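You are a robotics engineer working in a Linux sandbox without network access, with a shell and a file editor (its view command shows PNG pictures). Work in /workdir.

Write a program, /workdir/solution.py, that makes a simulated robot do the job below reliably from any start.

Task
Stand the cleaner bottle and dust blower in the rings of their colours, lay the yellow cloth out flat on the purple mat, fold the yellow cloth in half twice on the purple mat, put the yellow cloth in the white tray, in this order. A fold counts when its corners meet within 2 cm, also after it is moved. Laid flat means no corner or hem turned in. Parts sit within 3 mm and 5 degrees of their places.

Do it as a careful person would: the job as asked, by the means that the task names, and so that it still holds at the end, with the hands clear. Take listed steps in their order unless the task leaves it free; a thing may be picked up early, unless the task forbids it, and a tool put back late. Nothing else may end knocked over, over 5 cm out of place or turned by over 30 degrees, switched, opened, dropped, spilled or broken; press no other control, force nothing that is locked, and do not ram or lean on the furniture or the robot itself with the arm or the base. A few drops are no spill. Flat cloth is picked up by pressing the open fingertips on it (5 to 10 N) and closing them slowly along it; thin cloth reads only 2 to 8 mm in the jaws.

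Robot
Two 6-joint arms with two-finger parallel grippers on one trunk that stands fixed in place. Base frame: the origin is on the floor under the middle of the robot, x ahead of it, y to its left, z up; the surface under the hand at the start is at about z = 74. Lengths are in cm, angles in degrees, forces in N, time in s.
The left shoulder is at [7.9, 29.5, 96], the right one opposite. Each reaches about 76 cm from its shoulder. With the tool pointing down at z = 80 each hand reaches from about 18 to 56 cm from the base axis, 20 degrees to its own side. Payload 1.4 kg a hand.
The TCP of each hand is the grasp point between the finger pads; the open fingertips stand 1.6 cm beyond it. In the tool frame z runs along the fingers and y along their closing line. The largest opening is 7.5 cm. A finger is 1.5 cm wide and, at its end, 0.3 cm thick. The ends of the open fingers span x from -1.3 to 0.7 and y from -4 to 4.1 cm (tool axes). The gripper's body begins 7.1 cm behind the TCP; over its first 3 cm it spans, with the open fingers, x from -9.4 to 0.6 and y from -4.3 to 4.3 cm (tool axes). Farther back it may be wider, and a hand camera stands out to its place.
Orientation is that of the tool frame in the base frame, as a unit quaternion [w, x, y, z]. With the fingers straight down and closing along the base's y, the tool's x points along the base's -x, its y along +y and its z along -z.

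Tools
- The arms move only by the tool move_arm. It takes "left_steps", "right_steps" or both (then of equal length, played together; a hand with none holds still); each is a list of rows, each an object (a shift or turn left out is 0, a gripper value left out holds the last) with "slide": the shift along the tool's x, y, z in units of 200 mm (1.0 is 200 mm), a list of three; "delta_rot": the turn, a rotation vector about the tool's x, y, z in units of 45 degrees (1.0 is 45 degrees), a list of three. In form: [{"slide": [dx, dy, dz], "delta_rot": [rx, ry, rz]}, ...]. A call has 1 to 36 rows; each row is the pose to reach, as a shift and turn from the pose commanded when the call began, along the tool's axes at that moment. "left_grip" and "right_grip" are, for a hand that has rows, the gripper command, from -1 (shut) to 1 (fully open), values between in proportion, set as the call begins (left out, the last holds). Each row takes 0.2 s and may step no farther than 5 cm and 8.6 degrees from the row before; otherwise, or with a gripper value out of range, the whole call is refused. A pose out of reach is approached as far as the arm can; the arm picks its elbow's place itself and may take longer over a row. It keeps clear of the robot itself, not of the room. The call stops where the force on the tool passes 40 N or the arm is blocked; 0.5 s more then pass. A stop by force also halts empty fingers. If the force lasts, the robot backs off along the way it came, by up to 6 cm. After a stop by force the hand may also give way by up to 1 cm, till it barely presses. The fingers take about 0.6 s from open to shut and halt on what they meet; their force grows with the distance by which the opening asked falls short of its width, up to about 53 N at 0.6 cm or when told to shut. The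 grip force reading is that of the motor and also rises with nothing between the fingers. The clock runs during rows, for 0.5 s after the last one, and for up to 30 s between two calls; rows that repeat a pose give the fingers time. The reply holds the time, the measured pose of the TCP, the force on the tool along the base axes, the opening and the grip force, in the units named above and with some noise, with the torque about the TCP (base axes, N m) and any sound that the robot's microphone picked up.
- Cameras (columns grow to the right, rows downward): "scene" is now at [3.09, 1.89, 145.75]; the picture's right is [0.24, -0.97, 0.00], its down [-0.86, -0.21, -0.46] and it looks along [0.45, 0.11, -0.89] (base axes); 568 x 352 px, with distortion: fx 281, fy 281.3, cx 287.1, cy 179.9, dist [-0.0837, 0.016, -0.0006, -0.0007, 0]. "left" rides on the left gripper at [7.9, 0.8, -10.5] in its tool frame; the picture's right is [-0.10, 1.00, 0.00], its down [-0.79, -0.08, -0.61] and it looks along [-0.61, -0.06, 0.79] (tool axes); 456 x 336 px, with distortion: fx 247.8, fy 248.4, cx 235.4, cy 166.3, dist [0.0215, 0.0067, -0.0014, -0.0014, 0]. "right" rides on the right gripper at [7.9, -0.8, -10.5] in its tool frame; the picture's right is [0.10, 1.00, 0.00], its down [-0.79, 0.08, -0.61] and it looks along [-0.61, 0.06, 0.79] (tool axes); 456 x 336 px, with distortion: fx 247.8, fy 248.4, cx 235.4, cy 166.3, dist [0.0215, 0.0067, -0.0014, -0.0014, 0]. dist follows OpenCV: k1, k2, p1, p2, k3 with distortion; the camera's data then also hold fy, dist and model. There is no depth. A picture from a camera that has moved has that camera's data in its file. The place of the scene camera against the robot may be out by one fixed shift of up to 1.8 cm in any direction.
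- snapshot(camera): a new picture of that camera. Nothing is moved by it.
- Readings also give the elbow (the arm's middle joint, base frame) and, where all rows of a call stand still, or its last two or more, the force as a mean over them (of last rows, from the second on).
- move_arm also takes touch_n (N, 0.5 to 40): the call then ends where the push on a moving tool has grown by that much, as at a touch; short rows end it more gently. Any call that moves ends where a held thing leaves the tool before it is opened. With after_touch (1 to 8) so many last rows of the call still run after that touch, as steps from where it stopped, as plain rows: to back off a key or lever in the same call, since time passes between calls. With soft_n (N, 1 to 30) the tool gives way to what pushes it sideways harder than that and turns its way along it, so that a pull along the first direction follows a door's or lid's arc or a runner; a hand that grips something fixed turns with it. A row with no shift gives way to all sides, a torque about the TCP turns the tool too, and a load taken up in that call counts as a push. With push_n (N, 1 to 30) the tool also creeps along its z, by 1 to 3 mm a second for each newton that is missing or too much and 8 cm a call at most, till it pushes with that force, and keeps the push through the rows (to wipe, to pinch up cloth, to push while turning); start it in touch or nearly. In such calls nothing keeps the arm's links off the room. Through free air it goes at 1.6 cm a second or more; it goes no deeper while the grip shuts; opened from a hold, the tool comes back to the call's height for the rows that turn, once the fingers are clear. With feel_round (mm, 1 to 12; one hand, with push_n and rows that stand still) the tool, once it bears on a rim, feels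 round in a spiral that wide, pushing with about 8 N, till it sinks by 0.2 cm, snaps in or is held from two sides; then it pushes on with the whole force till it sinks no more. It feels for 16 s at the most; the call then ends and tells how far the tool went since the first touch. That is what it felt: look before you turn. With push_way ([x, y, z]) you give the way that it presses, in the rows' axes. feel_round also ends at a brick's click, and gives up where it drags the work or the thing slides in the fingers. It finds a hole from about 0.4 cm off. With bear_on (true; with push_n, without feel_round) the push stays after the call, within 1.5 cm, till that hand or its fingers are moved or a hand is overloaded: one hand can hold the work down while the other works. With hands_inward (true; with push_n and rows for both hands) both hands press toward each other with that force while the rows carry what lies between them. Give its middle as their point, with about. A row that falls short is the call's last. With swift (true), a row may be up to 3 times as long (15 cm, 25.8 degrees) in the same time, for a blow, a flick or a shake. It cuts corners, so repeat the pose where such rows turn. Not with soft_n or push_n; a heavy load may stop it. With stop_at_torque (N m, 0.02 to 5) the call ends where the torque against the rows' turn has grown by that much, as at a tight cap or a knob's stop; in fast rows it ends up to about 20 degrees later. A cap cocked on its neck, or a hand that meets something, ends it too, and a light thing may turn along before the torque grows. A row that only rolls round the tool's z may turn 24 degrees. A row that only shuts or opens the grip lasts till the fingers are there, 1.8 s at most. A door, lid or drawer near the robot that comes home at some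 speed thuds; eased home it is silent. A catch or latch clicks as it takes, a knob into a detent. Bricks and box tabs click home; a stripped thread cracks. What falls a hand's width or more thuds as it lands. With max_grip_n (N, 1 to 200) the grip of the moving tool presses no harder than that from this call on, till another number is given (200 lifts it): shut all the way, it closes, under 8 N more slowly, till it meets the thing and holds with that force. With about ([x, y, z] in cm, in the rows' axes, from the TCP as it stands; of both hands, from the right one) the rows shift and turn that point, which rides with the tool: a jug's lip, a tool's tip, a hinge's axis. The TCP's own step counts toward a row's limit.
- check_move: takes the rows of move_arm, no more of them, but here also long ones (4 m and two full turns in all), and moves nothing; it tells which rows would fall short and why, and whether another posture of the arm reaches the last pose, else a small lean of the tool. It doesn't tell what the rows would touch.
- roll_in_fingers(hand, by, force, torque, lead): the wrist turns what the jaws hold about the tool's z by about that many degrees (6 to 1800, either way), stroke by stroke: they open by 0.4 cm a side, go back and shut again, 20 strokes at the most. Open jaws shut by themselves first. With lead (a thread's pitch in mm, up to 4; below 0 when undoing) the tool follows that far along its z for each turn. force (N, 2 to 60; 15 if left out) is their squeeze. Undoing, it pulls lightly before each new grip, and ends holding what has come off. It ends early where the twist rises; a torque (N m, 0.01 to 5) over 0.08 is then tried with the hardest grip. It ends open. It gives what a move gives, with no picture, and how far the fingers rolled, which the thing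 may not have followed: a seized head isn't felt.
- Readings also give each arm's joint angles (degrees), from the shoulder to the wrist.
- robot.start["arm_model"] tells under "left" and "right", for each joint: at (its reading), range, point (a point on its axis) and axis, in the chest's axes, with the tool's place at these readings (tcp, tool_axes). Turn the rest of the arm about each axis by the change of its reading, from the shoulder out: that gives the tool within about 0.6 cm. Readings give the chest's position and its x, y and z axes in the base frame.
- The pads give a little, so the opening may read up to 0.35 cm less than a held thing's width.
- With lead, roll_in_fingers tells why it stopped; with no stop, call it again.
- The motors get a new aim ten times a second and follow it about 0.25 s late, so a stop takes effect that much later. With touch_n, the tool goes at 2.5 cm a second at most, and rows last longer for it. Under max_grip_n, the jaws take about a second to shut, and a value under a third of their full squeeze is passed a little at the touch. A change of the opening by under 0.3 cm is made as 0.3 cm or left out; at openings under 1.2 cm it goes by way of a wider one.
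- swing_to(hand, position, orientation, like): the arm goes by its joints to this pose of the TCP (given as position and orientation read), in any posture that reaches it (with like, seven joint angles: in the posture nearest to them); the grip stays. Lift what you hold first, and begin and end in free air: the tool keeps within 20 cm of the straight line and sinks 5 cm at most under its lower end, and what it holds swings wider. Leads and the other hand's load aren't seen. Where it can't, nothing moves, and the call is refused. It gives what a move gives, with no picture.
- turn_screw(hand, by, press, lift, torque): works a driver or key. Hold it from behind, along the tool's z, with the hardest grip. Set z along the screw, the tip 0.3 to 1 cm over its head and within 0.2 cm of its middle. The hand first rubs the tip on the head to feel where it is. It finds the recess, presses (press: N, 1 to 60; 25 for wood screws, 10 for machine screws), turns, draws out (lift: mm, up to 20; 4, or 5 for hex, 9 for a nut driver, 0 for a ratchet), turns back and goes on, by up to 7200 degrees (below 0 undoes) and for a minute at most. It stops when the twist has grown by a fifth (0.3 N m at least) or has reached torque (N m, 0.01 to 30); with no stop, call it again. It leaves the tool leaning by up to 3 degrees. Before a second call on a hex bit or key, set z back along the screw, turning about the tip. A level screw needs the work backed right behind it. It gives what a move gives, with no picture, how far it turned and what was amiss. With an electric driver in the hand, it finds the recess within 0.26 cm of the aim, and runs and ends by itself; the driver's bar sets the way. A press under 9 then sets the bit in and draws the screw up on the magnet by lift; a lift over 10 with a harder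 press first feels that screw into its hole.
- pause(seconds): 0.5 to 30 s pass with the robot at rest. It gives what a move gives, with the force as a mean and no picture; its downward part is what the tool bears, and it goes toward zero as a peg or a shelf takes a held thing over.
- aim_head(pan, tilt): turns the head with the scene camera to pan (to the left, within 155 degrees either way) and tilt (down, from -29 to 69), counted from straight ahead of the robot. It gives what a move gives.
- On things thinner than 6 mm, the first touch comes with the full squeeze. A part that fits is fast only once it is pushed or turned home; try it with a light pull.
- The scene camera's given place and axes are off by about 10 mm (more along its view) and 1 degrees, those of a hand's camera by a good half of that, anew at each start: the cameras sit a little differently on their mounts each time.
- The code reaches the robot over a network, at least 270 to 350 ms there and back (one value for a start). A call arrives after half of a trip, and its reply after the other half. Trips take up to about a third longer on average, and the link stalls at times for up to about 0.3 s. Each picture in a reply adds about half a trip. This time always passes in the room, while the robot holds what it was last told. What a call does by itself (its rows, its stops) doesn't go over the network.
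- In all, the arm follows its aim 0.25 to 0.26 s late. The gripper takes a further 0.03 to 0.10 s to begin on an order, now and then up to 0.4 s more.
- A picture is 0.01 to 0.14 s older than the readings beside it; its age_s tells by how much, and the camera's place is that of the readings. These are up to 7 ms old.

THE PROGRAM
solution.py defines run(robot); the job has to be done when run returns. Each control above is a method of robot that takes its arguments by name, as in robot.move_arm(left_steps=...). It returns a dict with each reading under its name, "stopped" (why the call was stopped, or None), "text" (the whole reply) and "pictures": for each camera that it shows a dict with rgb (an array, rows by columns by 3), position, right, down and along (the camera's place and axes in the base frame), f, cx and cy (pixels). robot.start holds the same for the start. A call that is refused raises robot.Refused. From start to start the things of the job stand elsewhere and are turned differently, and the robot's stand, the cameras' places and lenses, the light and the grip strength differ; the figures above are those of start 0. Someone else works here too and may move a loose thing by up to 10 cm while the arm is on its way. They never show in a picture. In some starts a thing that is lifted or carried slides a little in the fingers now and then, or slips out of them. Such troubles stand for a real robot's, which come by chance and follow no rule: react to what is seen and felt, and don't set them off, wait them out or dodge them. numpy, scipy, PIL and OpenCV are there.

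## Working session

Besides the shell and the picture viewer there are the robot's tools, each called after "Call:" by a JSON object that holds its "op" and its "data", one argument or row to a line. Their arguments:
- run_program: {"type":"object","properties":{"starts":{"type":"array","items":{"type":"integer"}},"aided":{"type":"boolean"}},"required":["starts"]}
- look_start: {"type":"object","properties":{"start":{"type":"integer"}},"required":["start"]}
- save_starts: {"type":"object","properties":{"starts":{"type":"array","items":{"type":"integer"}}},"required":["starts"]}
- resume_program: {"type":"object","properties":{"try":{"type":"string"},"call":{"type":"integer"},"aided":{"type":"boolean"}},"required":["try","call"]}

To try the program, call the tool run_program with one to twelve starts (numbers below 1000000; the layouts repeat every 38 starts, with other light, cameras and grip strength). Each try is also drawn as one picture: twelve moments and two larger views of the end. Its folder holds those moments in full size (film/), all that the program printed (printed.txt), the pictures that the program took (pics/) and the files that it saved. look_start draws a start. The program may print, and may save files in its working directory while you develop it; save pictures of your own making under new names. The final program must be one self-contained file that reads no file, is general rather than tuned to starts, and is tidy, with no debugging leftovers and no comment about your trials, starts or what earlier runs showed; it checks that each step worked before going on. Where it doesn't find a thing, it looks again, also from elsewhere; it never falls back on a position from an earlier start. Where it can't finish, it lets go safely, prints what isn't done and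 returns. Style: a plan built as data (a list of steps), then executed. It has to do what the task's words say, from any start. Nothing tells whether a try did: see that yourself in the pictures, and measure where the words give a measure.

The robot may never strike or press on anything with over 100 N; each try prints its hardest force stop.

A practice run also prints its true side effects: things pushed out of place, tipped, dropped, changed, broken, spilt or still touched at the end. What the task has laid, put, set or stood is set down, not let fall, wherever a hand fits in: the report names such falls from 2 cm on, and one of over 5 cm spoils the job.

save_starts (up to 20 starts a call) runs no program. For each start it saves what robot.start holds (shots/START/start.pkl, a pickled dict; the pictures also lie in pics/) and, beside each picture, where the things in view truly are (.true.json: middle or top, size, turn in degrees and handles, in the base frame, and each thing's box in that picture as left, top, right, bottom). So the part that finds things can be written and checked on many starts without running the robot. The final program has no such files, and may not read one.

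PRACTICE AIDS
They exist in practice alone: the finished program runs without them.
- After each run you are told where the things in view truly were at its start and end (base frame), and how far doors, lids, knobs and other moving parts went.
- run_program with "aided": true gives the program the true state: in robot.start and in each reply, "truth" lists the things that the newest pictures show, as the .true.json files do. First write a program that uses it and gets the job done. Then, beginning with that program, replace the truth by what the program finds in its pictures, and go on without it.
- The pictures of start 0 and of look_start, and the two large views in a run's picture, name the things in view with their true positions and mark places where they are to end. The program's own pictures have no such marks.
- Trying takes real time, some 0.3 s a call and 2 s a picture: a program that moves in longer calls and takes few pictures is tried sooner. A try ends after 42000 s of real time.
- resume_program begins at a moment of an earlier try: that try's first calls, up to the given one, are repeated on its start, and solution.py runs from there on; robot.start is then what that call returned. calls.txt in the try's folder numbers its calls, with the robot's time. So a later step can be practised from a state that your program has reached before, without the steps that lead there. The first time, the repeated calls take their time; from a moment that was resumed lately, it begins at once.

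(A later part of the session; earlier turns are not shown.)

View /workdir/view/a.png

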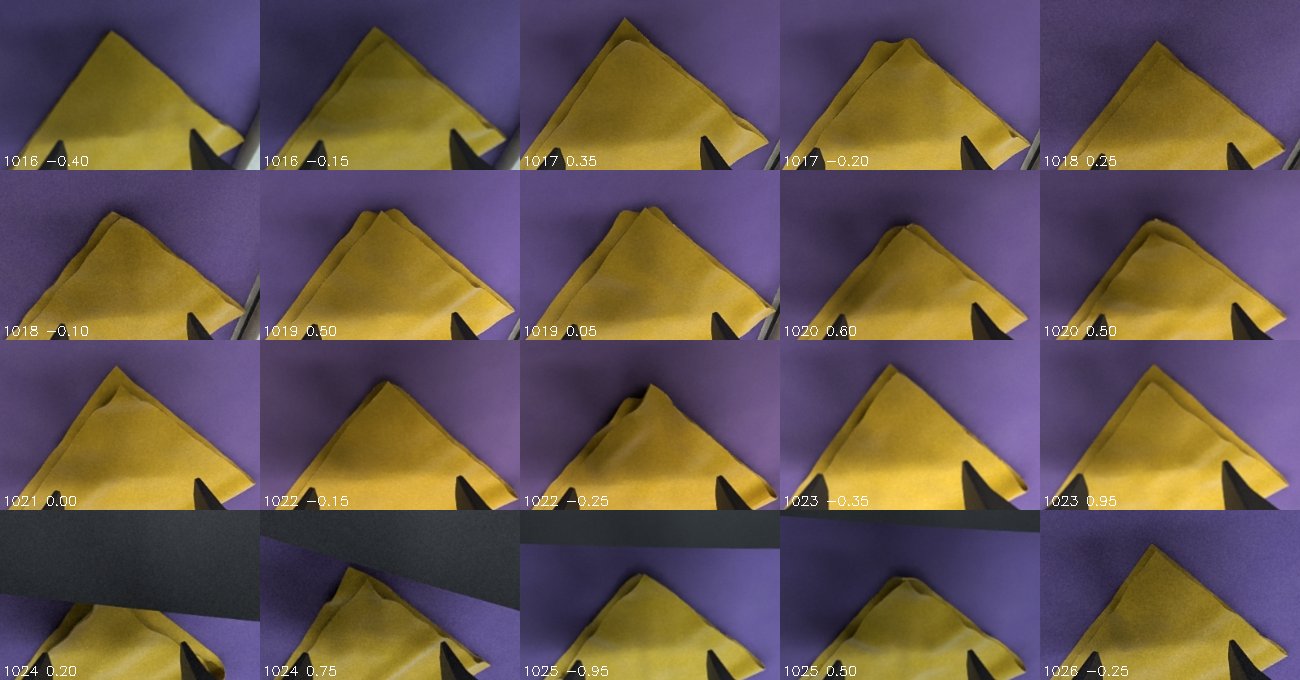

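View /workdir/view/b.png

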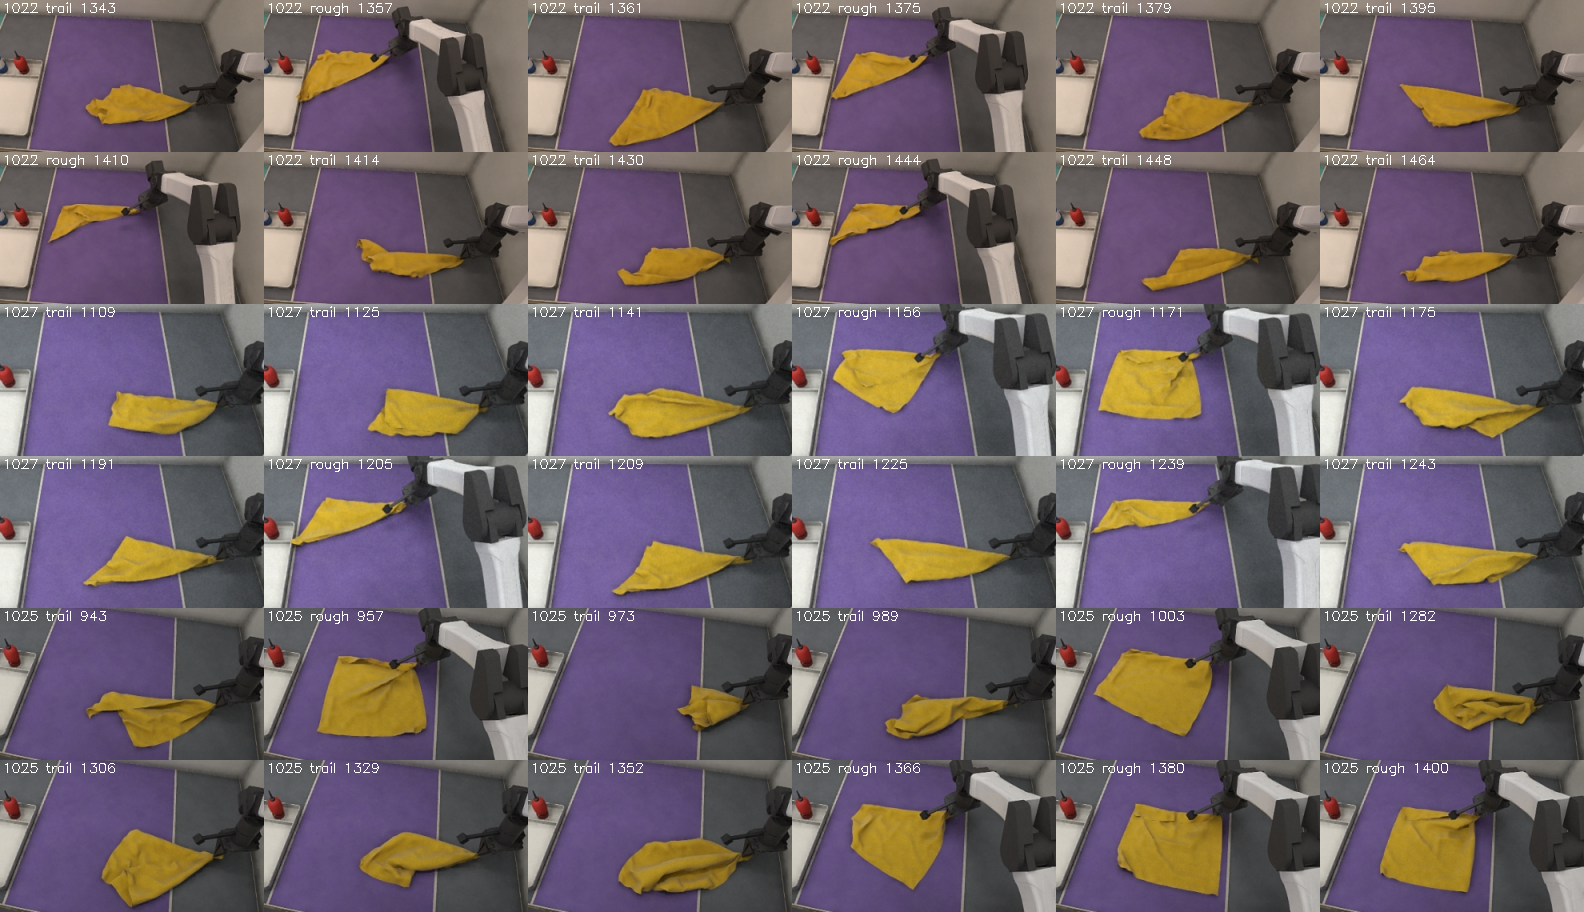

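```bash
cd /workdir && wc -l src/*.py && grep -n "def look_at_corner" -A45 src/85_fold.py && grep -n "t\*\*4\|\*\* 4\|\*\*4" src/*.py && grep -n "flaw" src/*.py
```

```text
   245 src/10_geometry.py
   145 src/20_rig.py
   176 src/30_survey.py
   208 src/40_things.py
   172 src/50_sheet.py
   180 src/60_job.py
   309 src/70_stand.py
   491 src/80_cloth.py
   240 src/85_fold.py
    41 src/90_plan.py
  2207 total
62:    def look_at_corner(self, hand, quad, k, floor=0.0):
63-        """Places near a corner from which the top layer runs on, as a hand sees them from close by."""
64-        inward = unit(quad.hems(k).sum(0))
65-        tips = self.above(quad.corners[k] + 3.5 * inward, 8, facing(bearing(inward), 12))
66-        self.worker.travel(hand, self.worker.reaching(hand, tips), opening=JAWS)
67-        return upper_layer(self.survey.look(hand), self.worker.table + floor + 0.2, quad.corners[k], quad.hems(k))
68-
69-    def side_miss(self, quad):
70-        """How far the upper half is to go to the left, by how much of the lower one shows at either end."""
71-        right, left = self.look_at_corner("right", quad, 0)[:, ::-1], self.look_at_corner("left", quad, 3)
72-        return np.subtract(*(places[places[:, 1] < 4, 0].min(initial=3) for places in (left, right)))
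73-
74-    def slide_upper(self, quad, depths, shifts):
75-        """Presses both hands on the upper half, each at some distance from the fold, and slides it."""
76-        points = {hand: quad.corners[1:3].mean(0) - depths[hand] * quad.ahead + sign * ASIDE * quad.left for hand, sign in SIGN.items()}
77-        ends = {hand: self.above(points[hand] + shifts[hand] + 2.5 * quad.ahead, 0, facing(bearing(-quad.left), 8)) for hand in HANDS}
78-        axes = {hand: self.worker.reaching(hand, end)[1] for hand, end in ends.items()}
79-        self.hover(points, axes, 3.5, opening=0)
80-        self.press(points, axes, 4, 0.3)
81-        self.slide({hand: shift for hand, shift in shifts.items() if length(shift) > 0.15})
82-        self.bear_down(HANDS, 4, {hand: 1.2 * sign * quad.left for hand, sign in SIGN.items()}, 0.4, hold=1)
83-        self.rise(HANDS, 5)
84-
85-    def match_hems(self):
86-        """Slides the upper half of the first fold till the lower hem stands out evenly and by very little, and the ends are flush."""
87-        for attempt in range(8):
88-            quad = self.lying(FIRST_WAY, HALF + 0.5, SIDE + 0.5, 3.5, "folded")
89-            misses, slack = self.hem_misses(quad), 1 + attempt / 6
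90-            if abs(misses["left"] + misses["right"]) > 0.45 * slack or abs(misses["left"] - misses["right"]) > 0.55 * slack:
91-                depths = {hand: 4 if miss > -0.2 else 13 for hand, miss in misses.items()}
92-                drift, twist = 0.25 * np.clip(min(misses.values()), 0, 2), (misses["left"] - misses["right"]) / (2 * ASIDE)
93-                self.slide_upper(quad, depths, {hand: (miss + np.clip(2 * miss, -0.25, LAG[hand])) * quad.ahead +
94-                                                (drift + twist * depths[hand]) * quad.left for hand, miss in misses.items()})
95-                continue
96-            miss = self.side_miss(quad)
97-            if abs(miss) < 0.45 * slack:
98-                return
99-            self.slide_upper(quad, dict.fromkeys(HANDS, 13), dict.fromkeys(HANDS, (miss + 0.3 * np.sign(miss)) * quad.left))
100-        raise Setback("the hems of the yellow cloth do not meet")
101-
102-    def middle_of(self, hand, place, inward, axes):
103-        """The middle of a long edge, as seen by the hand that is to pinch it."""
104-        tips = shifted(self.above(place + 6 * inward * (axes[:2, 0] @ inward > 0), 0, axes), -12.5 * axes[:, 2])
105-        self.worker.travel(hand, self.worker.reaching(hand, tips), opening=0, hold=1, max_grip_n=200)
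106-        sheet, along = self.sheet(hand), left_of(inward)
107-        ends = [side * sheet.edge_offset(place + 6.5 * inward - side * HALF * along, side * along, 3, 4.5) for side in (1, -1)]
src/85_fold.py:192:        if doubt > 2.5 * self.rig.time_used ** 4:
src/80_cloth.py:330:            if any(flaw < 0.9 + 0.25 * tries and way < 0 for flaw, way, _ in self.hems_of(sheet)):
src/80_cloth.py:336:        """Stretches of the outline that may be the near or the far hem, the cleanest first: flaw, the way out across it, its ends."""
src/80_cloth.py:367:        for flaw, way, ends in self.hems_of(sheet)[:4]:
src/80_cloth.py:371:            if merit > 0 and (flaw < 4 if lays else flaw < 2.2 and way < 0):
src/80_cloth.py:372:                options.append((flaw + 0.2 * way + 0.5 * lays.count(way), way, np.mean([margin for _, margin in grips]), points, axes))
src/80_cloth.py:436:        """What may be done about the flaws of a cloth that lies open, each with how much it promises."""
```

```bash
cd /workdir && cat src/90_plan.py && grep -n "PLATE" src/*.py
```

```text
# ---------------------------------------------------------------- the plan

# What is to be done and how, how the hands are emptied if that fails, and how many steps to go back then.
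Step = collections.namedtuple("Step", "words act let_go back")
SETBACKS = 25


def build_plan(worker):
    stander, spreader, folder = Stander(worker), Spreader(worker), Folder(worker)
    return [Step("survey the bench", worker.calibrate, worker.park, 0),
            Step("stand the cleaner bottle in the blue ring", lambda: stander.stand(BOTTLE), stander.put_down, 0),
            Step("stand the dust blower in the red ring", lambda: stander.stand(BLOWER), stander.put_down, 0),
            Step("lay the yellow cloth flat on the mat", spreader.spread, spreader.put_down, 0),
            Step("fold the yellow cloth in half", folder.fold_once, folder.put_down, 1),
            Step("fold the yellow cloth in half again", folder.fold_twice, folder.put_down, 2),
            Step("put the yellow cloth in the tray", folder.draw_into_tray, folder.put_down, 3)]


def execute(plan, robot):
    done, setbacks = 0, 0
    while done < len(plan):
        step = plan[done]
        try:
            step.act()
            done += 1
        except (Setback, Trouble, robot.Refused) as failure:
            step.let_go()
            setbacks += 1
            if isinstance(failure, Trouble) or setbacks > SETBACKS:
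                print(f"Stopped: {failure}. Not done: {'; '.join(step.words for step in plan[done:])}.")
                return
            done -= step.back
            print(f"Once more, since {failure}: {plan[done].words}.")


def run(robot):
    worker = Worker(robot)
    execute(build_plan(worker), robot)
    worker.park()
src/60_job.py:9:PLATE = np.array([17.5, 42.0, 88.0])            # how far the robot's own plate reaches ahead, aside and up
src/60_job.py:58:                box_distance(np.c_[points[:, 0], np.abs(points[:, 1]), points[:, 2]] - PLATE)]
```

```bash
cd /workdir && sed -n 1,61p src/85_fold.py && sed -n 108,240p src/85_fold.py
```

```text
HALF = 17.7                 # the width of a folded half
BARE = 0.8                  # how far the lower hem is to stand out, so that a pinch takes both layers
ASIDE = 12.7                # how far from its middle the hands press on the upper half to slide it
LAG = {"left": 0.6, "right": 0.05}      # how far it stays behind them, as the left arm gives more that way
FIRST_WAY = 50              # the first fold is laid askew, so that both arms get at the line of the second
SECOND_WAY = 165            # the way in which the second fold is laid
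# How the line of each fold comes down: how far it is from its end, and how high.
FIRST_LANDING = ((22, 21.5), (22, 17.3), (14, 14.1), (8, 9.5), (3.5, 4.5), (1, 2), (0, 1.5))
SECOND_LANDING = ((27, 21.5), (27, 16.6), (17.4, 14.1), (12.1, 9.5), (8.1, 4.5), (6, 1.7), (0, 1.2))
SECOND_TILT = 45            # the fingers point along the trailing cloth, so that its layers bend alike
TAUT = 0.8                  # how far each hand is sent outward along a fold's line at least
SCOOP = 2.8                 # the opening that takes all layers between the fingers
OFF_MIDDLE = 1.2            # how far toward the hems they are taken
PACKET = 17.9               # the side of the cloth when it is folded twice and all its layers are flush
MEET = 2.0                  # how far apart the corners of the folded cloth may be


class Folder(Draper):
    """Folds the flat cloth twice and draws it into the tray."""

    def lying(self, way, depth, width, leeway, what):
        """The edges of the cloth, if it lies on the mat with these measures along a way and across it."""
        quad = Quad(self.survey_bench(), self.survey.mat_yaw + way)
        inner = quad.corners + 0.7 * leeway * unit(quad.middle - quad.corners)
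        if not (quad.measures(depth, width, leeway) and quad.ragged < leeway + 0.3 and self.on_mat(inner)):
            raise Setback(f"the yellow cloth does not lie {what} on the mat")
        return quad

    @staticmethod
    def stations(grip, middle, ahead, end, way, landing, tilt):
        """Fingertips on the way that lifts a fold's line, turns it and lays it down at an end, the hems trailing."""
        (point, axes), rows = grip, []
        point = middle + max(length(point - middle) + TAUT, HALF / 2 - 0.2) * unit(point - middle)
        landing = [(end - rest * way, height, 1, 1) for rest, height in landing]
        for place, height, turned, tilted in [(middle, 10, 0, 0), ((2 * middle + landing[0][0]) / 3, 18, 0.3, 0.5)] + landing:
            spin = turn(UP * turned * wrap(bearing(way) - bearing(ahead)))
            rows.append((place + spin[:2, :2] @ (point - middle), height, spin @ turn(at(left_of(ahead), 0) * tilt * tilted) @ axes))
        return rows

    def fold(self, ahead, end, way, landing, tilt):
        """Lifts the cloth by the line that both hands hold; the half that lay ahead of it comes to lie underneath."""
        grips = {hand: (self.place_of(hand), self.worker.tips(hand)[1]) for hand in HANDS}
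        middle = np.mean([point for point, _ in grips.values()], 0)
        ways = {hand: [self.above(*row) for row in self.stations(grip, middle, ahead, end, way, landing, tilt)] for hand, grip in grips.items()}
        self.carry({hand: rows[:3] for hand, rows in ways.items()}, step=2, hold=2)
        self.carry({hand: rows[3:] for hand, rows in ways.items()}, step=1.6, hold=1)
        self.rig.grip(HANDS, 3)
        self.worker.sweep({hand: [shifted(rows[-1], at(way * tilt / 15, 2))] for hand, rows in ways.items()}, step=1.5)
        self.rise(HANDS)

    def hem_misses(self, quad):
        """How far each hand is to slide the upper half toward the fold."""
        middle = quad.corners[[0, 3]].mean(0)
        self.hover({"right": middle}, {"right": facing(bearing(quad.ahead), 25)}, 5)
        bare = bare_hem(self.survey.look("right"), self.worker.table + 0.2, middle, quad.ahead, (-ASIDE, ASIDE))
        if bare is None:
            bare = np.minimum(2 * (HALF - 0.2 - quad.sides[[0, 2]]), -0.1)
        return dict(zip(("right", "left"), BARE - bare))

        aside, deeper = np.nan_to_num([np.mean(ends), sheet.edge_offset(place, inward, 2.5, 4.5)])
        return place + aside * (abs(aside) < 1) * along + deeper * inward

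    def fold_once(self):
        """Lifts the cloth by its middle line, lays it down folded and matches its hems."""
        quad = self.lying(0, SIDE, SIDE, 1.6, "flat")
        places = {"left": quad.corners[2:].mean(0), "right": quad.corners[:2].mean(0)}
        axes = {hand: facing(bearing(-sign * quad.left), 8) for hand, sign in SIGN.items()}
        points = {hand: self.middle_of(hand, places[hand], -sign * quad.left, axes[hand]) - INSET * sign * quad.left for hand, sign in SIGN.items()}
        self.pinch_line(points, axes)
        way = heading(self.survey.mat_yaw + FIRST_WAY)
        middle = self.spot(max(41.5, self.near + 20), min(self.robot_line + 4, self.tray_side - 21.5))
        self.fold(quad.ahead, middle + (HALF / 2 - 1.2) * way, way, FIRST_LANDING, 0)
        self.match_hems()

    def press_heels(self, hand, point, axes, force=FIRM):
        """Presses the lowest corners of the open, leaning fingertips on a point; gives where they have come to rest."""
        heel = 0.7 * np.sign(-axes[2, 0]) * axes[:, 0]
        self.worker.sweep({hand: [self.above(point - heel[:2], 3.5, axes)]}, opening=GATHER, hold=1)
        self.press({hand: point - heel[:2]}, {hand: axes}, force, 0.3)
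        return self.fingertips(hand) + heel

    def press_spine(self, place, inward):
        """Presses the left hand on the middle of the first fold."""
        hand, yaw = "left", bearing(inward)
        axes = max(facing(yaw + 180, -20), facing(yaw, 20), key=lambda axes: min(self.arms[hand].slack(self.touching(place, axes, 4)), 4))
        return self.press_heels(hand, self.middle_of(hand, place, inward, axes) + 0.6 * inward, axes)[:2], axes

    def press_hems(self, aim, inward, axes):
        """Presses the right hand on the lower hem and closes the fingers a little, till that is seen to rise between them."""
        hand, along = "right", left_of(inward)
        for _ in range(7):
            heel = self.press_heels(hand, aim, axes)
            self.gather([hand], CLOSING[:1])
            sheet = self.sheet(hand, heel[2] - 0.15 - self.worker.table)
            edge = np.mean([sheet.edge_offset(heel[:2] + aside * along, inward, 3) for aside in (-4.5, 4.5)])
            if np.isnan(edge):
                break
            if edge < 0.5 and sheet.edge_offset(heel[:2] + 3 * inward, inward, 5, 1.5, 0) + 3 > edge + 0.5:
                return
            self.bear_down([hand], FIRM, hold=1, opening=GATHER)
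            self.rise([hand], 2.5)
            aim = aim + 0.6 * (edge + 0.1) * inward
            if abs(edge + 0.1) < 0.3:
                self.press_heels(hand, aim + 2 * inward, axes, 4)
                self.slide({hand: 0.6 * inward})
                self.rise([hand], 2.5)
        raise Setback("the fingers do not get the lower hem")

    def pinch_ridge(self, heels, axes):
        """Shuts both pressed hands on the ridge between them; one that this leaves empty pinches once more, farther in."""
        self.gather(HANDS, CLOSING)
        for hand, farther in zip(HANDS, (1, 0.6)):
            if self.arms[hand].gap < EMPTY:
                self.rise([hand], 2.5)
                self.press_heels(hand, heels[hand] + farther * unit(heels[other(hand)] - heels[hand]), axes[hand])
                self.gather([hand], CLOSING)
        self.held.update(HANDS)
        self.carry({hand: [shifted(self.worker.tips(hand), at(0.4 * unit(heels[hand] - heels[other(hand)]), 2))] for hand in HANDS}, step=0.6)

    def fold_twice(self):
        """Raises a ridge across the middle of the strip, takes it at both ends and lays the strip down by that line."""
        quad = self.lying(FIRST_WAY, HALF, SIDE, 2.2, "folded")
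        heels, axes = {}, {"right": facing(bearing(quad.ahead), 34)}
        heels["left"], axes["left"] = self.press_spine(quad.corners[1:3].mean(0), -quad.ahead)
        place = quad.corners[[0, 3]].mean(0)
        seen = self.middle_of("right", place, quad.ahead, axes["right"])
        heels["right"] = seen + 0.6 * quad.ahead - (0.1 + (seen - place) @ quad.left / 2) * quad.left
        self.press_hems(heels["right"], quad.ahead, axes["right"])
        self.pinch_ridge(heels, axes)
        end = self.spot(max(42, self.near + 9), min(self.robot_line + 4, self.tray_side - 23.5))
        self.fold(quad.left, end, heading(self.survey.mat_yaw + SECOND_WAY), SECOND_LANDING, SECOND_TILT)
        quad = self.lying(SECOND_WAY, PACKET, PACKET, 2.8, "folded twice")
        self.check_corners(quad, self.top_corner("right", quad), 0.9)

    def top_corner(self, hand, quad, floor=0.0):
        """How far inside of the outline's corner the top layer of the folded cloth ends, along either hem."""
        return min(self.look_at_corner(hand, quad, 3, floor), key=length, default=np.full(2, HALF))

    def check_corners(self, quad, top, leeway):
        """Makes sure that all four corners meet: the top one is seen, and a hidden one that is off changes the outline.

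        A fold that is in doubt is made anew as long as there is much time left."""
        doubt = max(length(top) - MEET, -0.5) + np.abs(quad.sides - PACKET).max() + quad.ragged - leeway
        if doubt > 2.5 * self.rig.time_used ** 4:
            raise Setback("the corners of the yellow cloth do not meet")
        if doubt > 0.5:
            print("Time is short: the corners of the yellow cloth may be more than 2 cm apart.")

    def lying_in_tray(self):
        """The edges of the cloth, if it lies folded in the tray's large compartment."""
        middle, yaw = self.worker.in_tray(CLOTH_SPOT), self.worker.tray[1]
        quad = Quad(Sheet(self.worker.overview(), self.survey, TRAY_FLOOR + 0.4), yaw + 90)
        if np.abs((quad.tips - middle[:2]) @ turn([0, 0, yaw])[:2, :2]).max() > COMPARTMENT / 2 + 1 or not quad.measures(PACKET, PACKET, 2.8):
            raise Setback("the yellow cloth does not lie folded in the tray")
        return quad

    @staticmethod
    def leading(way, tilt):
        """Tool axes for a hand that leads along a way with one finger above the other."""
        return turn(at(heading(way + 90), 0) * tilt) @ facing(way - 90)

    def scoop(self):
        """Slips the lower finger under the last fold and shuts the jaws on all layers; gives the way out and how far in they hold."""
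        for force, back in ((3, 0.8), (5, 0.5), (7, 0.2)):
            quad = self.lying(SECOND_WAY, PACKET, PACKET, 2.2, "folded twice")
            edge, way, axes = quad.corners[1:3].mean(0) + OFF_MIDDLE * quad.left, quad.ahead, self.leading(bearing(quad.ahead), 57)
            lower = axes[:, 1] * (SCOOP / 2 + 0.3)
            start = edge + 1.3 * way - lower[:2]
            self.hover({"left": start + way}, {"left": axes}, 5, SCOOP)
            self.press({"left": start}, {"left": axes}, force, -lower[2])
            self.slide({"left": -3.3 * way}, force, step=0.2)
            self.slide({"left": back * way}, 3, step=0.3)
            self.rig.grip(["left"], 0)
            if self.arms["left"].gap >= EMPTY:
                self.held.add("left")
                return way, (edge - self.fingertips("left")[:2]) @ way
            self.rise(["left"])
        raise Setback("the fingers do not get under the yellow cloth")

    def draw_into_tray(self):
        """Draws the cloth by its last fold over the tray's rim, so that its layers stay together."""
        worker, (out, depth) = self.worker, self.scoop()
        first, last, end = bearing(out), worker.tray[1] + 90, HALF / 2 + 0.8 - depth
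        way = [self.above(self.place_of("left") + 5 * unit(out + heading(last)), 3, self.leading(first + wrap(last - first) / 4, 52))]
        way += [(worker.in_tray((CLOTH_SPOT[0] - OFF_MIDDLE, aside), height), self.leading(last + askew, tilt))
                for aside, height, askew, tilt in ((-19, 5, 15, 48), (-12, 5.5, 5, 46), (end - 8, 4.5, 0, 44), (end, 2.4, 0, 36))]
        self.carry({"left": way}, step=1.2, hold=1)
        self.rig.grip(["left"], 2)
        worker.sweep({"left": [shifted(way[-1], at(2.8 * heading(last), 3.4))]}, step=0.8)
        self.rise(["left"])
        quad = self.lying_in_tray()
        self.check_corners(quad, self.top_corner("left", quad, TRAY_FLOOR), 1.75)
```

```bash
cd /workdir && sed -n 300,385p src/80_cloth.py && grep -n "def upper_layer" -A32 src/50_sheet.py && grep -n "PATIENCE\|time_used" src/*.py && sed -n 455,491p src/80_cloth.py
```

```text
            _, point, axes = max(options, key=lambda option: option[0])
            self.take("left", point, axes)
            return [point]
        return []

    def lay_roughly(self):
        """Hangs the cloth up between both hands and lays it down away from the robot; the left hand lets go."""
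        span, yaws = self.apart() + 0.5, (-80, -60)
        near, aside = max(self.near + 2, 25), min(self.tray_side - 12 - span / 2, 0)
        pivot, shares = self.place_of("right"), np.array([0.33, 0.67, 1])
        ways = self.survey.mat_yaw + 110 + (1 - shares) * wrap(bearing(self.place_of("left") - pivot) - self.survey.mat_yaw - 110)
        self.carry({hand: [self.above(pivot + reach * heading(way), 12 * share, self.worker.tips(hand)[1]) for way, share in zip(ways, shares)]
                    for hand, reach in zip(HANDS, (span - 1, 0))})
        self.carry_pair([(near + 3, aside, 39, span - 0.5, 0), (near, aside, 37, span, 0)], yaws, hold=4)
        self.carry_pair([(near + 1, aside, 33, span, 0), (near + 27, aside, 7, span, 15), (61, aside, 2, span - 0.3, 20)], yaws)
        self.release("left")
        self.worker.park("left")

    def open_out(self, sheet, attempt):
        """Gets a corner of the heap into the right hand and lays the cloth down by that and a second place, till a hem lies clean."""
        if not self.take_heap("right", sheet, attempt):
            if not self.take_heap("left", sheet, attempt):
                raise Setback("no hand gets at the yellow cloth")
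            return self.fetch()
        places, failed = [], []
        for tries in range(6):
            if not self.take_second(places):
                failed = self.take_shoulder(failed)
            self.lay_roughly()
            sheet = self.sheet()
            if any(flaw < 0.9 + 0.25 * tries and way < 0 for flaw, way, _ in self.hems_of(sheet)):
                break
            places = self.next_corners(sheet)
        self.release("right")

    def hems_of(self, sheet):
        """Stretches of the outline that may be the near or the far hem, the cleanest first: flaw, the way out across it, its ends."""
        tips, found = sheet.tips(), []
        for ends in itertools.permutations(tips, 2):
            chord = np.diff(self.on_bench(sheet.points[list(ends)]), axis=0)[0]
            if 26 < length(chord) < SIDE + 2 and abs(unit(chord)[1]) > 0.7 and sheet.bulge(*ends) < 6:
                angles = sum(max(abs(sheet.corner(index)[2] - 95) - 15, 0) for index in ends)
                found.append((max(SIDE - 2 - length(chord), 0) + max(sheet.bulge(*ends) - 1.6, 0) + angles / 10, np.sign(chord[1]), ends))
        return sorted(found)

    def lay(self, way, margin, flip):
        """Hangs the cloth up by a line near a hem and lays it down that way, away from the robot or toward it.

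        The hands go back as the margin lands, so that its hem trails too; this leaves a pleat behind it."""
        span, leaf, drag, yaws = min(self.apart() + 2, SIDE - 2.5), SIDE - margin, margin + 3, (-90, 90)
        free = max(self.near + 19.5, 44.8) - way * SIDE / 2
        end, tilt = free + way * (leaf - 0.55 * drag), 33 * way
        back = end - 0.58 * margin * way
        lifted = [(*(self.middle() - [6 * way * (-1) ** flip, 0]), 12, self.apart(), 0)]
        self.carry_pair(lifted + [(free + 4.5 * way, 0, leaf + 3, span, 0), (free - 4.5 * way, 0, leaf + 2, span, 0)], yaws, hold=3)
        self.carry_pair([(free - 3.5 * way, 0, leaf - 1.5, span, 0), (free + way * (leaf - drag - 2.5), 0, drag + 1, span, tilt),
                         (end, 0, drag, span, tilt)], yaws, step=1.8)
        self.carry_pair([(end, 0, margin - 0.5, span, tilt), (back, 0, margin - 4.5, span, tilt), (back, 0, 2.2, span, tilt)], yaws, step=1.2)
        self.rig.grip(HANDS, 3)
        self.worker.sweep({hand: [shifted(self.worker.tips(hand), at(-2 * way * heading(self.survey.mat_yaw), 2.5))] for hand in HANDS})
        self.rise(HANDS)

    def lay_by_hem(self, sheet, lays):
        """Lays the cloth down anew by the cleanest hem that the hands get at, and draws that hem to its place.

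        A small flap that could not be stroked out lies underneath, so then the cloth is turned over."""
        options = []
        for flaw, way, ends in self.hems_of(sheet)[:4]:
            grips = [sheet.side_grip(index, sheet.points[far], side, MARGIN) for index, far, side in zip(ends, ends[::-1], (-1, 1))]
            points = {hand: point for hand, (point, _) in zip(HANDS, grips[::-int(way)])}
            merit, axes = self.pair_postures(points, {hand: points[other(hand)] - points[hand] for hand in HANDS}, twists=(0, 12, -12))
            if merit > 0 and (flaw < 4 if lays else flaw < 2.2 and way < 0):
                options.append((flaw + 0.2 * way + 0.5 * lays.count(way), way, np.mean([margin for _, margin in grips]), points, axes))
        if not options:
            return False
        _, way, margin, points, axes = min(options, key=lambda option: option[0])
        flip = bool(lays) and sheet.share > 0.9 and BLUNT < Quad(sheet, self.survey.mat_yaw).blunt.max() < FLAP
        way *= (-1) ** flip
        lays.append(way)
        self.pinch_line(points, axes)
        self.lay(way, margin, flip)
        self.stretch(Quad(self.survey_bench(), self.survey.mat_yaw), FAR if way > 0 else NEAR)
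        return True

    def square_for(self, tips, pair):
        """The corners of the flat cloth in a good place, as near as can be to most of these tips; a near or far pair hardly counts."""
162:def upper_layer(view, z, corner, hems):
163-    """Places, counted along both hems from the outline's corner, from which the top layer runs on; lower ones lie in its shade."""
164-    ticks = np.arange(-3, 11, 0.05)
165-    pixels = view.project(at(corner + ticks[:, None, None] * hems[0] + ticks[:, None] * hems[1], z))
166-    yellow = cv2.medianBlur(sample(view.colour("yellow"), pixels), 5) > 0.5
167-    if not yellow[:140, :140].any():
168-        raise Setback("the yellow cloth is not where it was seen")
169-    light = np.log(sample(view.rgb @ np.float32([0.5, 0.5, 0]), pixels) + 1)
170-    rises = [np.gradient(cv2.GaussianBlur(light, (0, 0), x, sigmaY=y), 0.05, axis=axis) for axis, (x, y) in enumerate(((6, 1.5), (1.5, 6)))]
171-    unbroken = cv2.blur(np.float32((np.maximum(*rises) > 0.24) | ~yellow), (70, 70), anchor=(0, 0)) < 0.028
172-    return 0.05 * (np.argwhere(unbroken) - np.argwhere(yellow[:140, :140]).min(0))
src/20_rig.py:9:PATIENCE = (12000, 35000)       # the seconds, by the robot's clock and by the real one, after which nothing is begun anew
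src/20_rig.py:97:    def time_used(self):
src/20_rig.py:99:        return max(self.clock / PATIENCE[0], (time.monotonic() - self.begun) / PATIENCE[1])
src/80_cloth.py:481:                if self.rig.time_used > 1:
src/85_fold.py:192:        if doubt > 2.5 * self.rig.time_used ** 4:
                tried[act, str(place)] = sheet.share
                if act(quad, place):
                    return True
        return False

    def is_flat(self, sheet):
        """Whether the cloth lies flat on the mat, where it can be folded."""
        quad = Quad(sheet, self.survey.mat_yaw)
        ahead, aside = self.on_bench(quad.middle)
        return (quad.measures(SIDE, SIDE, 1.1) and quad.ragged < 1.0 and quad.blunt.max() < BLUNT and self.on_mat(quad.corners) and
                40 < ahead < 51 and abs(aside) < 4.5 and abs(wrap(bearing(quad.ahead) - self.survey.mat_yaw)) < 12)

    def within_reach(self):
        """Whether each hand gets at its side of the place where the cloth is to lie."""
        return all(length(self.spot(45, sign * SIDE / 2) - self.arms[hand].linkage.base) < 55 for hand, sign in SIGN.items())

    def spread(self):
        """Opens the heap, lays it down by a hem and mends what is left, till the cloth lies flat."""
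        heaps, lays, tried = 0, [], {}
        for _ in range(ROUNDS):
            try:
                sheet = self.survey_bench()
                if not self.within_reach():
                    raise Trouble("the mat is out of one hand's reach")
                if self.is_flat(sheet):
                    return
                if self.rig.time_used > 1:
                    break
                if lays and sheet.share > 0.6 and self.mend(sheet, len(lays), tried):
                    continue
                tried = {}
                if not (sheet.share > 0.55 and len(lays) < 4 and self.lay_by_hem(sheet, lays)):
                    heaps, lays = heaps + 1, []
                    self.open_out(sheet, heaps - 1)
            except Setback:
                self.put_down()
        raise Trouble("the yellow cloth does not lie flat")
```

```bash
cd /workdir && grep -n "def facing" -A6 src/10_geometry.py && grep -n "def above" -A5 src/80_cloth.py && grep -n "def reaching" -A16 src/60_job.py && ls runs | tail -3 && ls -t dev | head -8 && ls -t *.png /tmp/*.png 2>/dev/null | head -5; ls runs/156*/ | head -20
```

```text
73:def facing(yaw, lean=0.0, roll=0.0):
74-    """Tool axes with the camera looking along yaw and the fingers leaning that way from straight down."""
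75-    return turn([0, 0, yaw]) @ turn([0, -lean, 0]) @ FINGERS_DOWN @ turn([0, 0, roll])
76-
77-
78-def other(hand):
79-    return HANDS[hand == "left"]
51:    def above(self, point, height, axes):
52-        """Fingertips at a height over a point."""
53-        return at(point, self.worker.table + height), axes
54-
55-    def tips(self, hand, ahead, aside, height, yaw, lean=8, tilt=0):
56-        """Fingertips over a spot of the bench, tilted its forward way; the yaw counts from there, as far as the wrist turns."""
117:    def reaching(self, hand, tips):
118-        """The tool's pose for given fingertips, pitched outward and turned back as far as the arm's reach and wrist demand."""
119-        arm = self.arms[hand]
120-        hinge = at(heading(arm.bearing_to(tips[0]) - 90), 0)
121-        tried = []
122-        for pitch in range(95):
123-            axes = turn(hinge * pitch) @ tips[1]
124-            roll = arm.linkage.inverse(tips[0] - TIP * axes[:, 2], axes)[5] - arm.offsets[5]
125-            axes = axes @ turn(UP * arm.linkage.sign * (np.clip(roll, *(arm.linkage.limits[5] + [7.5, -7.5])) - roll))
126-            pose = tips[0] - TIP * axes[:, 2], axes
127-            tried.append((arm.slack(pose), pose))
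128-            if tried[-1][0] > 7:
129-                break
130-        return max(tried, key=lambda entry: entry[0])[1]
131-
132-    def sweep(self, ways, step=2.2, **options):
133-        """Moves the fingertips of the hands through their way points at an even pace."""
156_start1025
156_start1026
156_start1027
x.py
hooks.py
e108.py
mockp.py
e107.py
y.py
g10.py
h3.py
runs/156_start1016/:
calls.txt
dbg.txt
film
film.png
flat.pkl
img
log.pkl
packet852.pkl
pics
printed.txt
solution.py
stood.pkl
strip278.pkl
strip606.pkl
strip800.pkl

runs/156_start1017/:
calls.txt
dbg.txt
```

```bash
cd /workdir && cat dev/x.py | head -40; echo ------; cat dev/y.py | head -40; echo -----; grep -n "not where it was seen" -B6 runs/156_start1024/dbg.txt | head -50; ls runs/156_start1024/pics | head -5; ls runs/156_start1024/img | head -5; ls runs/156_start1024/img | wc -l
```

```text
import traceback
def true_cloth():
    c = next((t for t in LOG[-1][2].get('truth') or [] if 'cloth' in t['name']), None)
    return (own(c['own_corners']), c) if c else (None, None)
def gaps_text(kind, way=None):
    C, c = true_cloth()
    if C is None: return ''
    C = C @ turn([0, 0, bearing(way) if way is not None else WORK[0].survey.mat_yaw + (FIRST_WAY if kind == 1 else SECOND_WAY - 90)])
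    D = length(C[:, None] - C[None])
    if kind == 1:
        pairs = min((((0, 1), (2, 3)), ((0, 3), (1, 2))), key=lambda p: max(D[q] for q in p))
        out = []
        for a, b in sorted(pairs, key=lambda q: -C[q[0], 1]):
            if C[a, 2] < C[b, 2]: a, b = b, a
            out.append('%.2f (%.1f %.1f %.1f)' % (D[a, b], *(C[a] - C[b])))
        return 'max %.2f  L %s R %s' % (max(D[q] for q in pairs), *out)
    m = C.mean(0) * [1, 1, 0]
    return 'max %.2f ' % D.max() + ' '.join('(%.1f %.1f %.1f)' % tuple(p - m) for p in C[np.argsort(-C[:, 2])])
def quad_text(s, q):
    t = 'ang %s tipsides %s ' % (q.angles.round(), length(q.tips - np.roll(q.tips, -1, 0)).round(1)) + 'sides %s ragged %.1f blunt %s mid %s yaw %.0f' % (q.sides.round(1), q.ragged, q.blunt.round(1), s.on_bench(q.middle).round(1), bearing(q.ahead) - s.survey.mat_yaw)
    return t
_sb = Setback.__init__
def _setback(self, *a):
    f = sys._getframe(1); names = []
    while f and len(names) < 4: names.append(f.f_code.co_name); f = f.f_back
    dbg('  !! SETBACK', *a, '<'.join(names)); Exception.__init__(self, *a)
Setback.__init__ = _setback
def _init(s, r, robot):
    if not WORK: WORK.append(s)
after(Worker, '__init__', _init)
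def _stood(s, r, thing):
    dbg('== stood', thing.name, 't=%.0f' % now())
    if thing is BLOWER: WORK.append(1); save_state(s.worker, 'stood')
after(Stander, 'stand', _stood)
def announce(cls, *names):
    for n in names: before(cls, n, lambda s, *a, n=n, **k: dbg('-- %s' % n, short([x for x in a if isinstance(x, (float, int, str))]), 't=%.0f' % now()))
announce(Spreader, 'trail', 'fetch', 'lay', 'lay_roughly', 'open_out')
announce(Draper, 'put_down')
announce(Folder, 'fold_once', 'fold_twice', 'draw_into_tray')
after(Draper, 'pinch', lambda s, r, points, axes, *a, **k: dbg('   pinched', ' '.join('%s %s yaw %.0f lean %.0f gap %.2f' % (h, s.on_bench(p).round(1), wrap(bearing(axes[h][:2, 1]) - 90), math.degrees(math.acos(min(1, -axes[h][2, 2]))), s.arms[h].gap) for h, p in points.items())))
------
def corners_now(d, tag='c'):
    peek(tag); return true_cloth()[0]
IDX = {}
def hands_text(d): return ' '.join('%s %s gap %.2f' % (h, (d.fingertips(h) - UP * d.worker.table).round(2), d.arms[h].gap) for h in HANDS)
def name_corners(d):
    C = d.on_bench(true_cloth()[0]); m = C.mean(0)
    for k, p in enumerate(C): IDX['TB'[int(p[0] > m[0])] + 'RL'[int(p[1] > m[1])]] = k
    dbg('corners', IDX)
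def layers(tag):
    C = true_cloth()[0]
    if C is None or len(IDX) < 4: return
    P = {n: C[k, :2] for n, k in IDX.items()}; left = unit(P['BL'] - P['BR']); A = np.c_[-left_of(left), left]
    dbg('>> %s L %s R %s lens T %.1f B %.1f z %s' % (tag, (P['TL'] - P['BL']) @ A, (P['TR'] - P['BR']) @ A, length(P['TL'] - P['TR']), length(P['BL'] - P['BR']), C[[IDX[n] for n in ('TL', 'BL', 'TR', 'BR')], 2]))
    return P, A
def packet(tag, way):
    C = true_cloth()[0]
    if C is None or len(IDX) < 4: return
    C = C[[IDX[n] for n in ('TL', 'BL', 'BR', 'TR')]]; Q = (C - C[0] * [1, 1, 0]) @ turn([0, 0, way]) * [-1, 1, 1]
    dbg('>> %s max %.2f' % (tag, length(C[:, None] - C).max()), ' '.join('(%.1f %.1f %.1f)' % tuple(p) for p in Q))
def _middle(s, r, hand, place, inward, axes):
    C = true_cloth()[0]; t = ''
    if C is not None:
        K = C[np.argsort((C[:, :2] - place) @ inward)]; K = K[:2] if length(K[0] - K[3]) > 34 and abs((K[0] - K[3])[:2] @ inward) > 20 else K
        t = 'true along %.2f' % ((K[:, :2].mean(0) - place) @ left_of(inward))
    dbg('   middle', hand, 'along %.2f in %.2f' % ((r - place) @ left_of(inward), (r - place) @ inward), t)
after(Folder, 'middle_of', _middle)
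_lying2 = Folder.lying
def lying(s, way, depth, width, leeway, what):
    try: return _lying2(s, way, depth, width, leeway, what)
    finally:
        if what == 'flat' and true_cloth()[0] is not None: name_corners(s)
        elif what == 'folded': layers('strip')
        elif what == 'folded twice': packet('PACKET', s.survey.mat_yaw + SECOND_WAY)
Folder.lying = lying
after(Folder, 'lying_in_tray', lambda s, r: packet('TRAY', s.worker.tray[1] + 90))
def _pressed(s, r, points, axes, *a):
    if isinstance(s, Folder): dbg('   pressed', *['%s off %s h %.2f' % (h, (s.fingertips(h)[:2] - p) @ axes[h][:2, :2], s.height(h)) for h, p in points.items()])
after(Draper, 'press', _pressed)
def _heels(s, hand, point, axes, *a):
    f = sys._getframe(2).f_locals
-----
66-[275]    pressed left off [0.01 0.  ] h 0.25 right off [-0.1  -0.07] h -0.31
67-[275]    slide right [49. -7.] by [-0.6 -0.7] left [29.  9.] by [-0.5 -0.6]
68-[283]    margin left 0.1 at [28.    7.72 76.13]
69-[286]    lying folded ang [100. 103.  98. 101.] tipsides [17.1 35.2 17.4 35.3] sides [17.9 35.9 17.8 35.7] ragged 0.4 blunt [0.5 0.5 0.3 0.4] mid [40.8  4.5] yaw 54
70-[288]    misses L -0.45 R 0.10
71-[290]    corner right 0 [1.  1.7] 1.97
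72:[292]   !! SETBACK the yellow cloth is not where it was seen upper_layer<look_at_corner<g<side_miss
--
241-[977]    misses L -0.20 R -0.55
242-[984]    pressed left off [ 0.06 -0.05] h 0.24 right off [-0.09 -0.03] h -0.35
243-[984]    slide right [50. -7.] by [-0.6 -0.6] left [34. 14.] by [-0.3 -0.3]
244-[995]    lying folded ang [100.  93. 100. 103.] tipsides [17.1 35.6 17.1 34.8] sides [17.8 35.9 17.9 34.9] ragged 0.3 blunt [0.3 0.3 0.4 0.5] mid [41.2  3.3] yaw 56
245-[997]    misses L -0.50 R 0.30
246-[999]    corner right 0 [0.65 1.25] 1.41
247:[1001]   !! SETBACK the yellow cloth is not where it was seen upper_layer<look_at_corner<g<side_miss
--
433-[1729]    pressed left off [-0.02 -0.01] h 0.30 right off [-0.17  0.05] h -0.20
434-[1729]    slide right [54.  1.] by [0.3 0.2] left [28.  8.] by [-0.1 -0.8]
435-[1735]    margin left -0.1 at [27.87  6.57 76.37]
436-[1738]    lying folded ang [113. 101. 104. 100.] tipsides [15.5 34.7 17.3 36. ] sides [17.7 35.7 17.9 36.3] ragged 1.2 blunt [1.5 0.7 0.5 0.5] mid [41.3  3.7] yaw 55
437-[1740]    misses L -0.45 R -0.20
438-[1742]    corner right 0 [1.5 1.1] 1.86
439:[1744]   !! SETBACK the yellow cloth is not where it was seen upper_layer<look_at_corner<g<side_miss
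--
516-[2109]    pressed left off [-0.02 -0.03] h 0.26 right off [-0.09 -0.02] h -0.32
517-[2109]    slide right [48. -7.] by [-0.6 -0.6] left [28.  9.] by [-0.5 -0.6]
518-[2117]    margin left 0.2 at [27.87  8.25 76.08]
519-[2120]    lying folded ang [ 99.  99.  99. 130.] tipsides [16.9 35.5 16.  35.7] sides [17.6 35.9 17.9 35.7] ragged 0.9 blunt [0.3 0.3 0.3 1.4] mid [40.6  4.7] yaw 53
520-[2122]    misses L -0.30 R -0.20
521-[2124]    corner right 0 [0.65 1.9 ] 2.01
522:[2126]   !! SETBACK the yellow cloth is not where it was seen upper_layer<look_at_corner<g<side_miss
000_left.json
000_left.png
000_right.json
000_right.png
000_scene.json
1001left.png
1008scene.png
100left.png
1019scene.png
101right.png
297
```

```bash
cd /workdir && sed -n 1,80p dev/hooks.py
```

```text
import pickle, time, sys, os
TAGS = []; TAG = [None]; WORK = []
LOG = []
OUT = open('dbg.txt', 'w')
np.set_printoptions(suppress=True, linewidth=220, precision=2)
def dbg(*a): print('[%d]' % len(LOG), *a, file=OUT, flush=True)
_call = Rig.call
def _logged(self, name, **kw):
    t0 = time.time()
    r = _call(self, name, **kw)
    LOG.append((name, {k: (v if not k.endswith('_steps') else len(v)) for k, v in kw.items()}, {k: v for k, v in r.items() if k != 'text'}, time.time() - t0))
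    if r.get('pictures'):
        os.makedirs('img', exist_ok=True); kept = LOG[-1][2]['pictures'] = {c: dict(p) for c, p in r['pictures'].items()}
        for c, pic in kept.items():
            file = 'img/%d%s.png' % (len(LOG), c); cv2.imwrite(file, np.asarray(pic['rgb'])[..., ::-1]); pic['rgb'] = file
    if name == 'snapshot':
        f = sys._getframe(1); names = []
        while f and len(names) < 1:
            if f.f_code.co_name not in ('look', 'sheet', 'overview', 'g', 'call', '<lambda>'): names.append(f.f_code.co_name)
            f = f.f_back
        TAGS.append((TAG[0] or names[0], len(LOG))); TAG[0] = None
        c = next((t for t in r.get('truth') or [] if 'cloth' in t['name']), None)
        if c and kw['camera'] == 'scene' and WORK and WORK[0].tray and WORK[1:]: dbg('  <%s>' % TAGS[-1][0], cloth_text(c))
    for k, v in r.items():
        if 'out of reach' in k: dbg('   REACH', k[:10], v[:120])
    if r.get('stopped') and not (kw.get('touch_n') and 'as much as was asked' in r['stopped']): dbg('   STOPPED', r['stopped'][:150])
    return r
Rig.call = _logged
def truth(robot, key, top=False):
    for r in [l[2] for l in LOG[::-1]] + [robot.start]:
        for t in r.get('truth') or []:
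            if key in t['name'] and ('top' in t) == top: return t
def dump(robot, extra=None):
    pickle.dump(dict(start=robot.start, log=LOG, extra=extra), open('log.pkl', 'wb'))
def short(v):
    if isinstance(v, Shape): return v.name
    if isinstance(v, View): return '<%s>' % getattr(v, 'name', '')
    if isinstance(v, np.ndarray):
        if v.shape == (3, 3): return 'R(z=%s)' % v[:, 2].round(2)
        return str(v.round(2)) if v.size < 13 else '<%s>' % (v.shape,)
    if isinstance(v, (tuple, list)): return '(' + ', '.join(short(x) for x in v[:6]) + ')'
    if isinstance(v, dict): return '{' + ', '.join(f'{short(k)}: {short(x)}' for k, x in v.items()) + '}'
    if isinstance(v, (float, np.floating)): return '%.2f' % v
    return str(v)[:40]
def trace(cls, *names, args=False):
    for name in names:
        def make(f, name):
            def g(self, *a, **k):
                t0 = time.process_time(); r = f(self, *a, **k)
                dbg(name, short(a) if args else '', '->', short(r), '(%.1fs)' % (time.process_time() - t0) if time.process_time() - t0 > 1 else ''); return r
            return g
        setattr(cls, name, make(getattr(cls, name), name))
def save_state(w, name):
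    sv = w.survey
    pickle.dump(dict(state=sv.state, prior=sv.prior, mounts=sv.mounts, tray=w.tray, poses={t.name: p for t, p in w.poses.items()}, told={h: a.told for h, a in w.arms.items()},
                     start={k: v for k, v in w.rig.robot.start.items() if k in ('arm_model', 'chest position')}, call=len(LOG)), open(name + '.pkl', 'wb'))
    dbg('saved', name)
def load_state(robot, path):
    S = pickle.load(open('/workdir/runs/' + path + '.pkl', 'rb'))
    robot.start.update(S['start'])
    w = Worker(robot); sv = w.survey; sv.state, sv.prior, sv.mounts, w.tray = S['state'], S['prior'], S['mounts'], S['tray']
    for t in RINGS:
        if t.name in S['poses']: w.poses[t] = S['poses'][t.name]
    for h, a in w.arms.items(): a.offsets = sv.state[sv.PARTS[h]][:6]; a.told = S['told'][h]
    return w
def now(): return next((l[2]['t'] for l in LOG[::-1] if 't' in l[2]), 0)
def own(C):
    w = WORK[0]; tm = truth(w.rig.robot, 'mat', True); C = np.array(C, float)
    return at(w.survey.from_mat((C[:, :2] - tm['top'][:2]) @ turn([0, 0, 45 * round(w.survey.mat_yaw / 45)])[:2, :2]), C[:, 2] - 74) if tm else C
def cloth_text(c):
    C = own(c['own_corners'])
    return 't=%.0f open %.2f top %.1f ' % (now(), c['lies_open'], c['top_z'] - 74) + ' '.join('(%.1f %.1f %.1f)' % tuple(p) for p in C) + ' sides ' + str(length(C - np.roll(C, -1, 0)).round(1))
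def peek(tag, cam='scene'):
    TAG[0] = tag; return WORK[0].survey.look(cam)
def after(cls, name, f):
    old = getattr(cls, name)
    def g(self, *a, **k):
        r = old(self, *a, **k); f(self, r, *a, **k); return r
```

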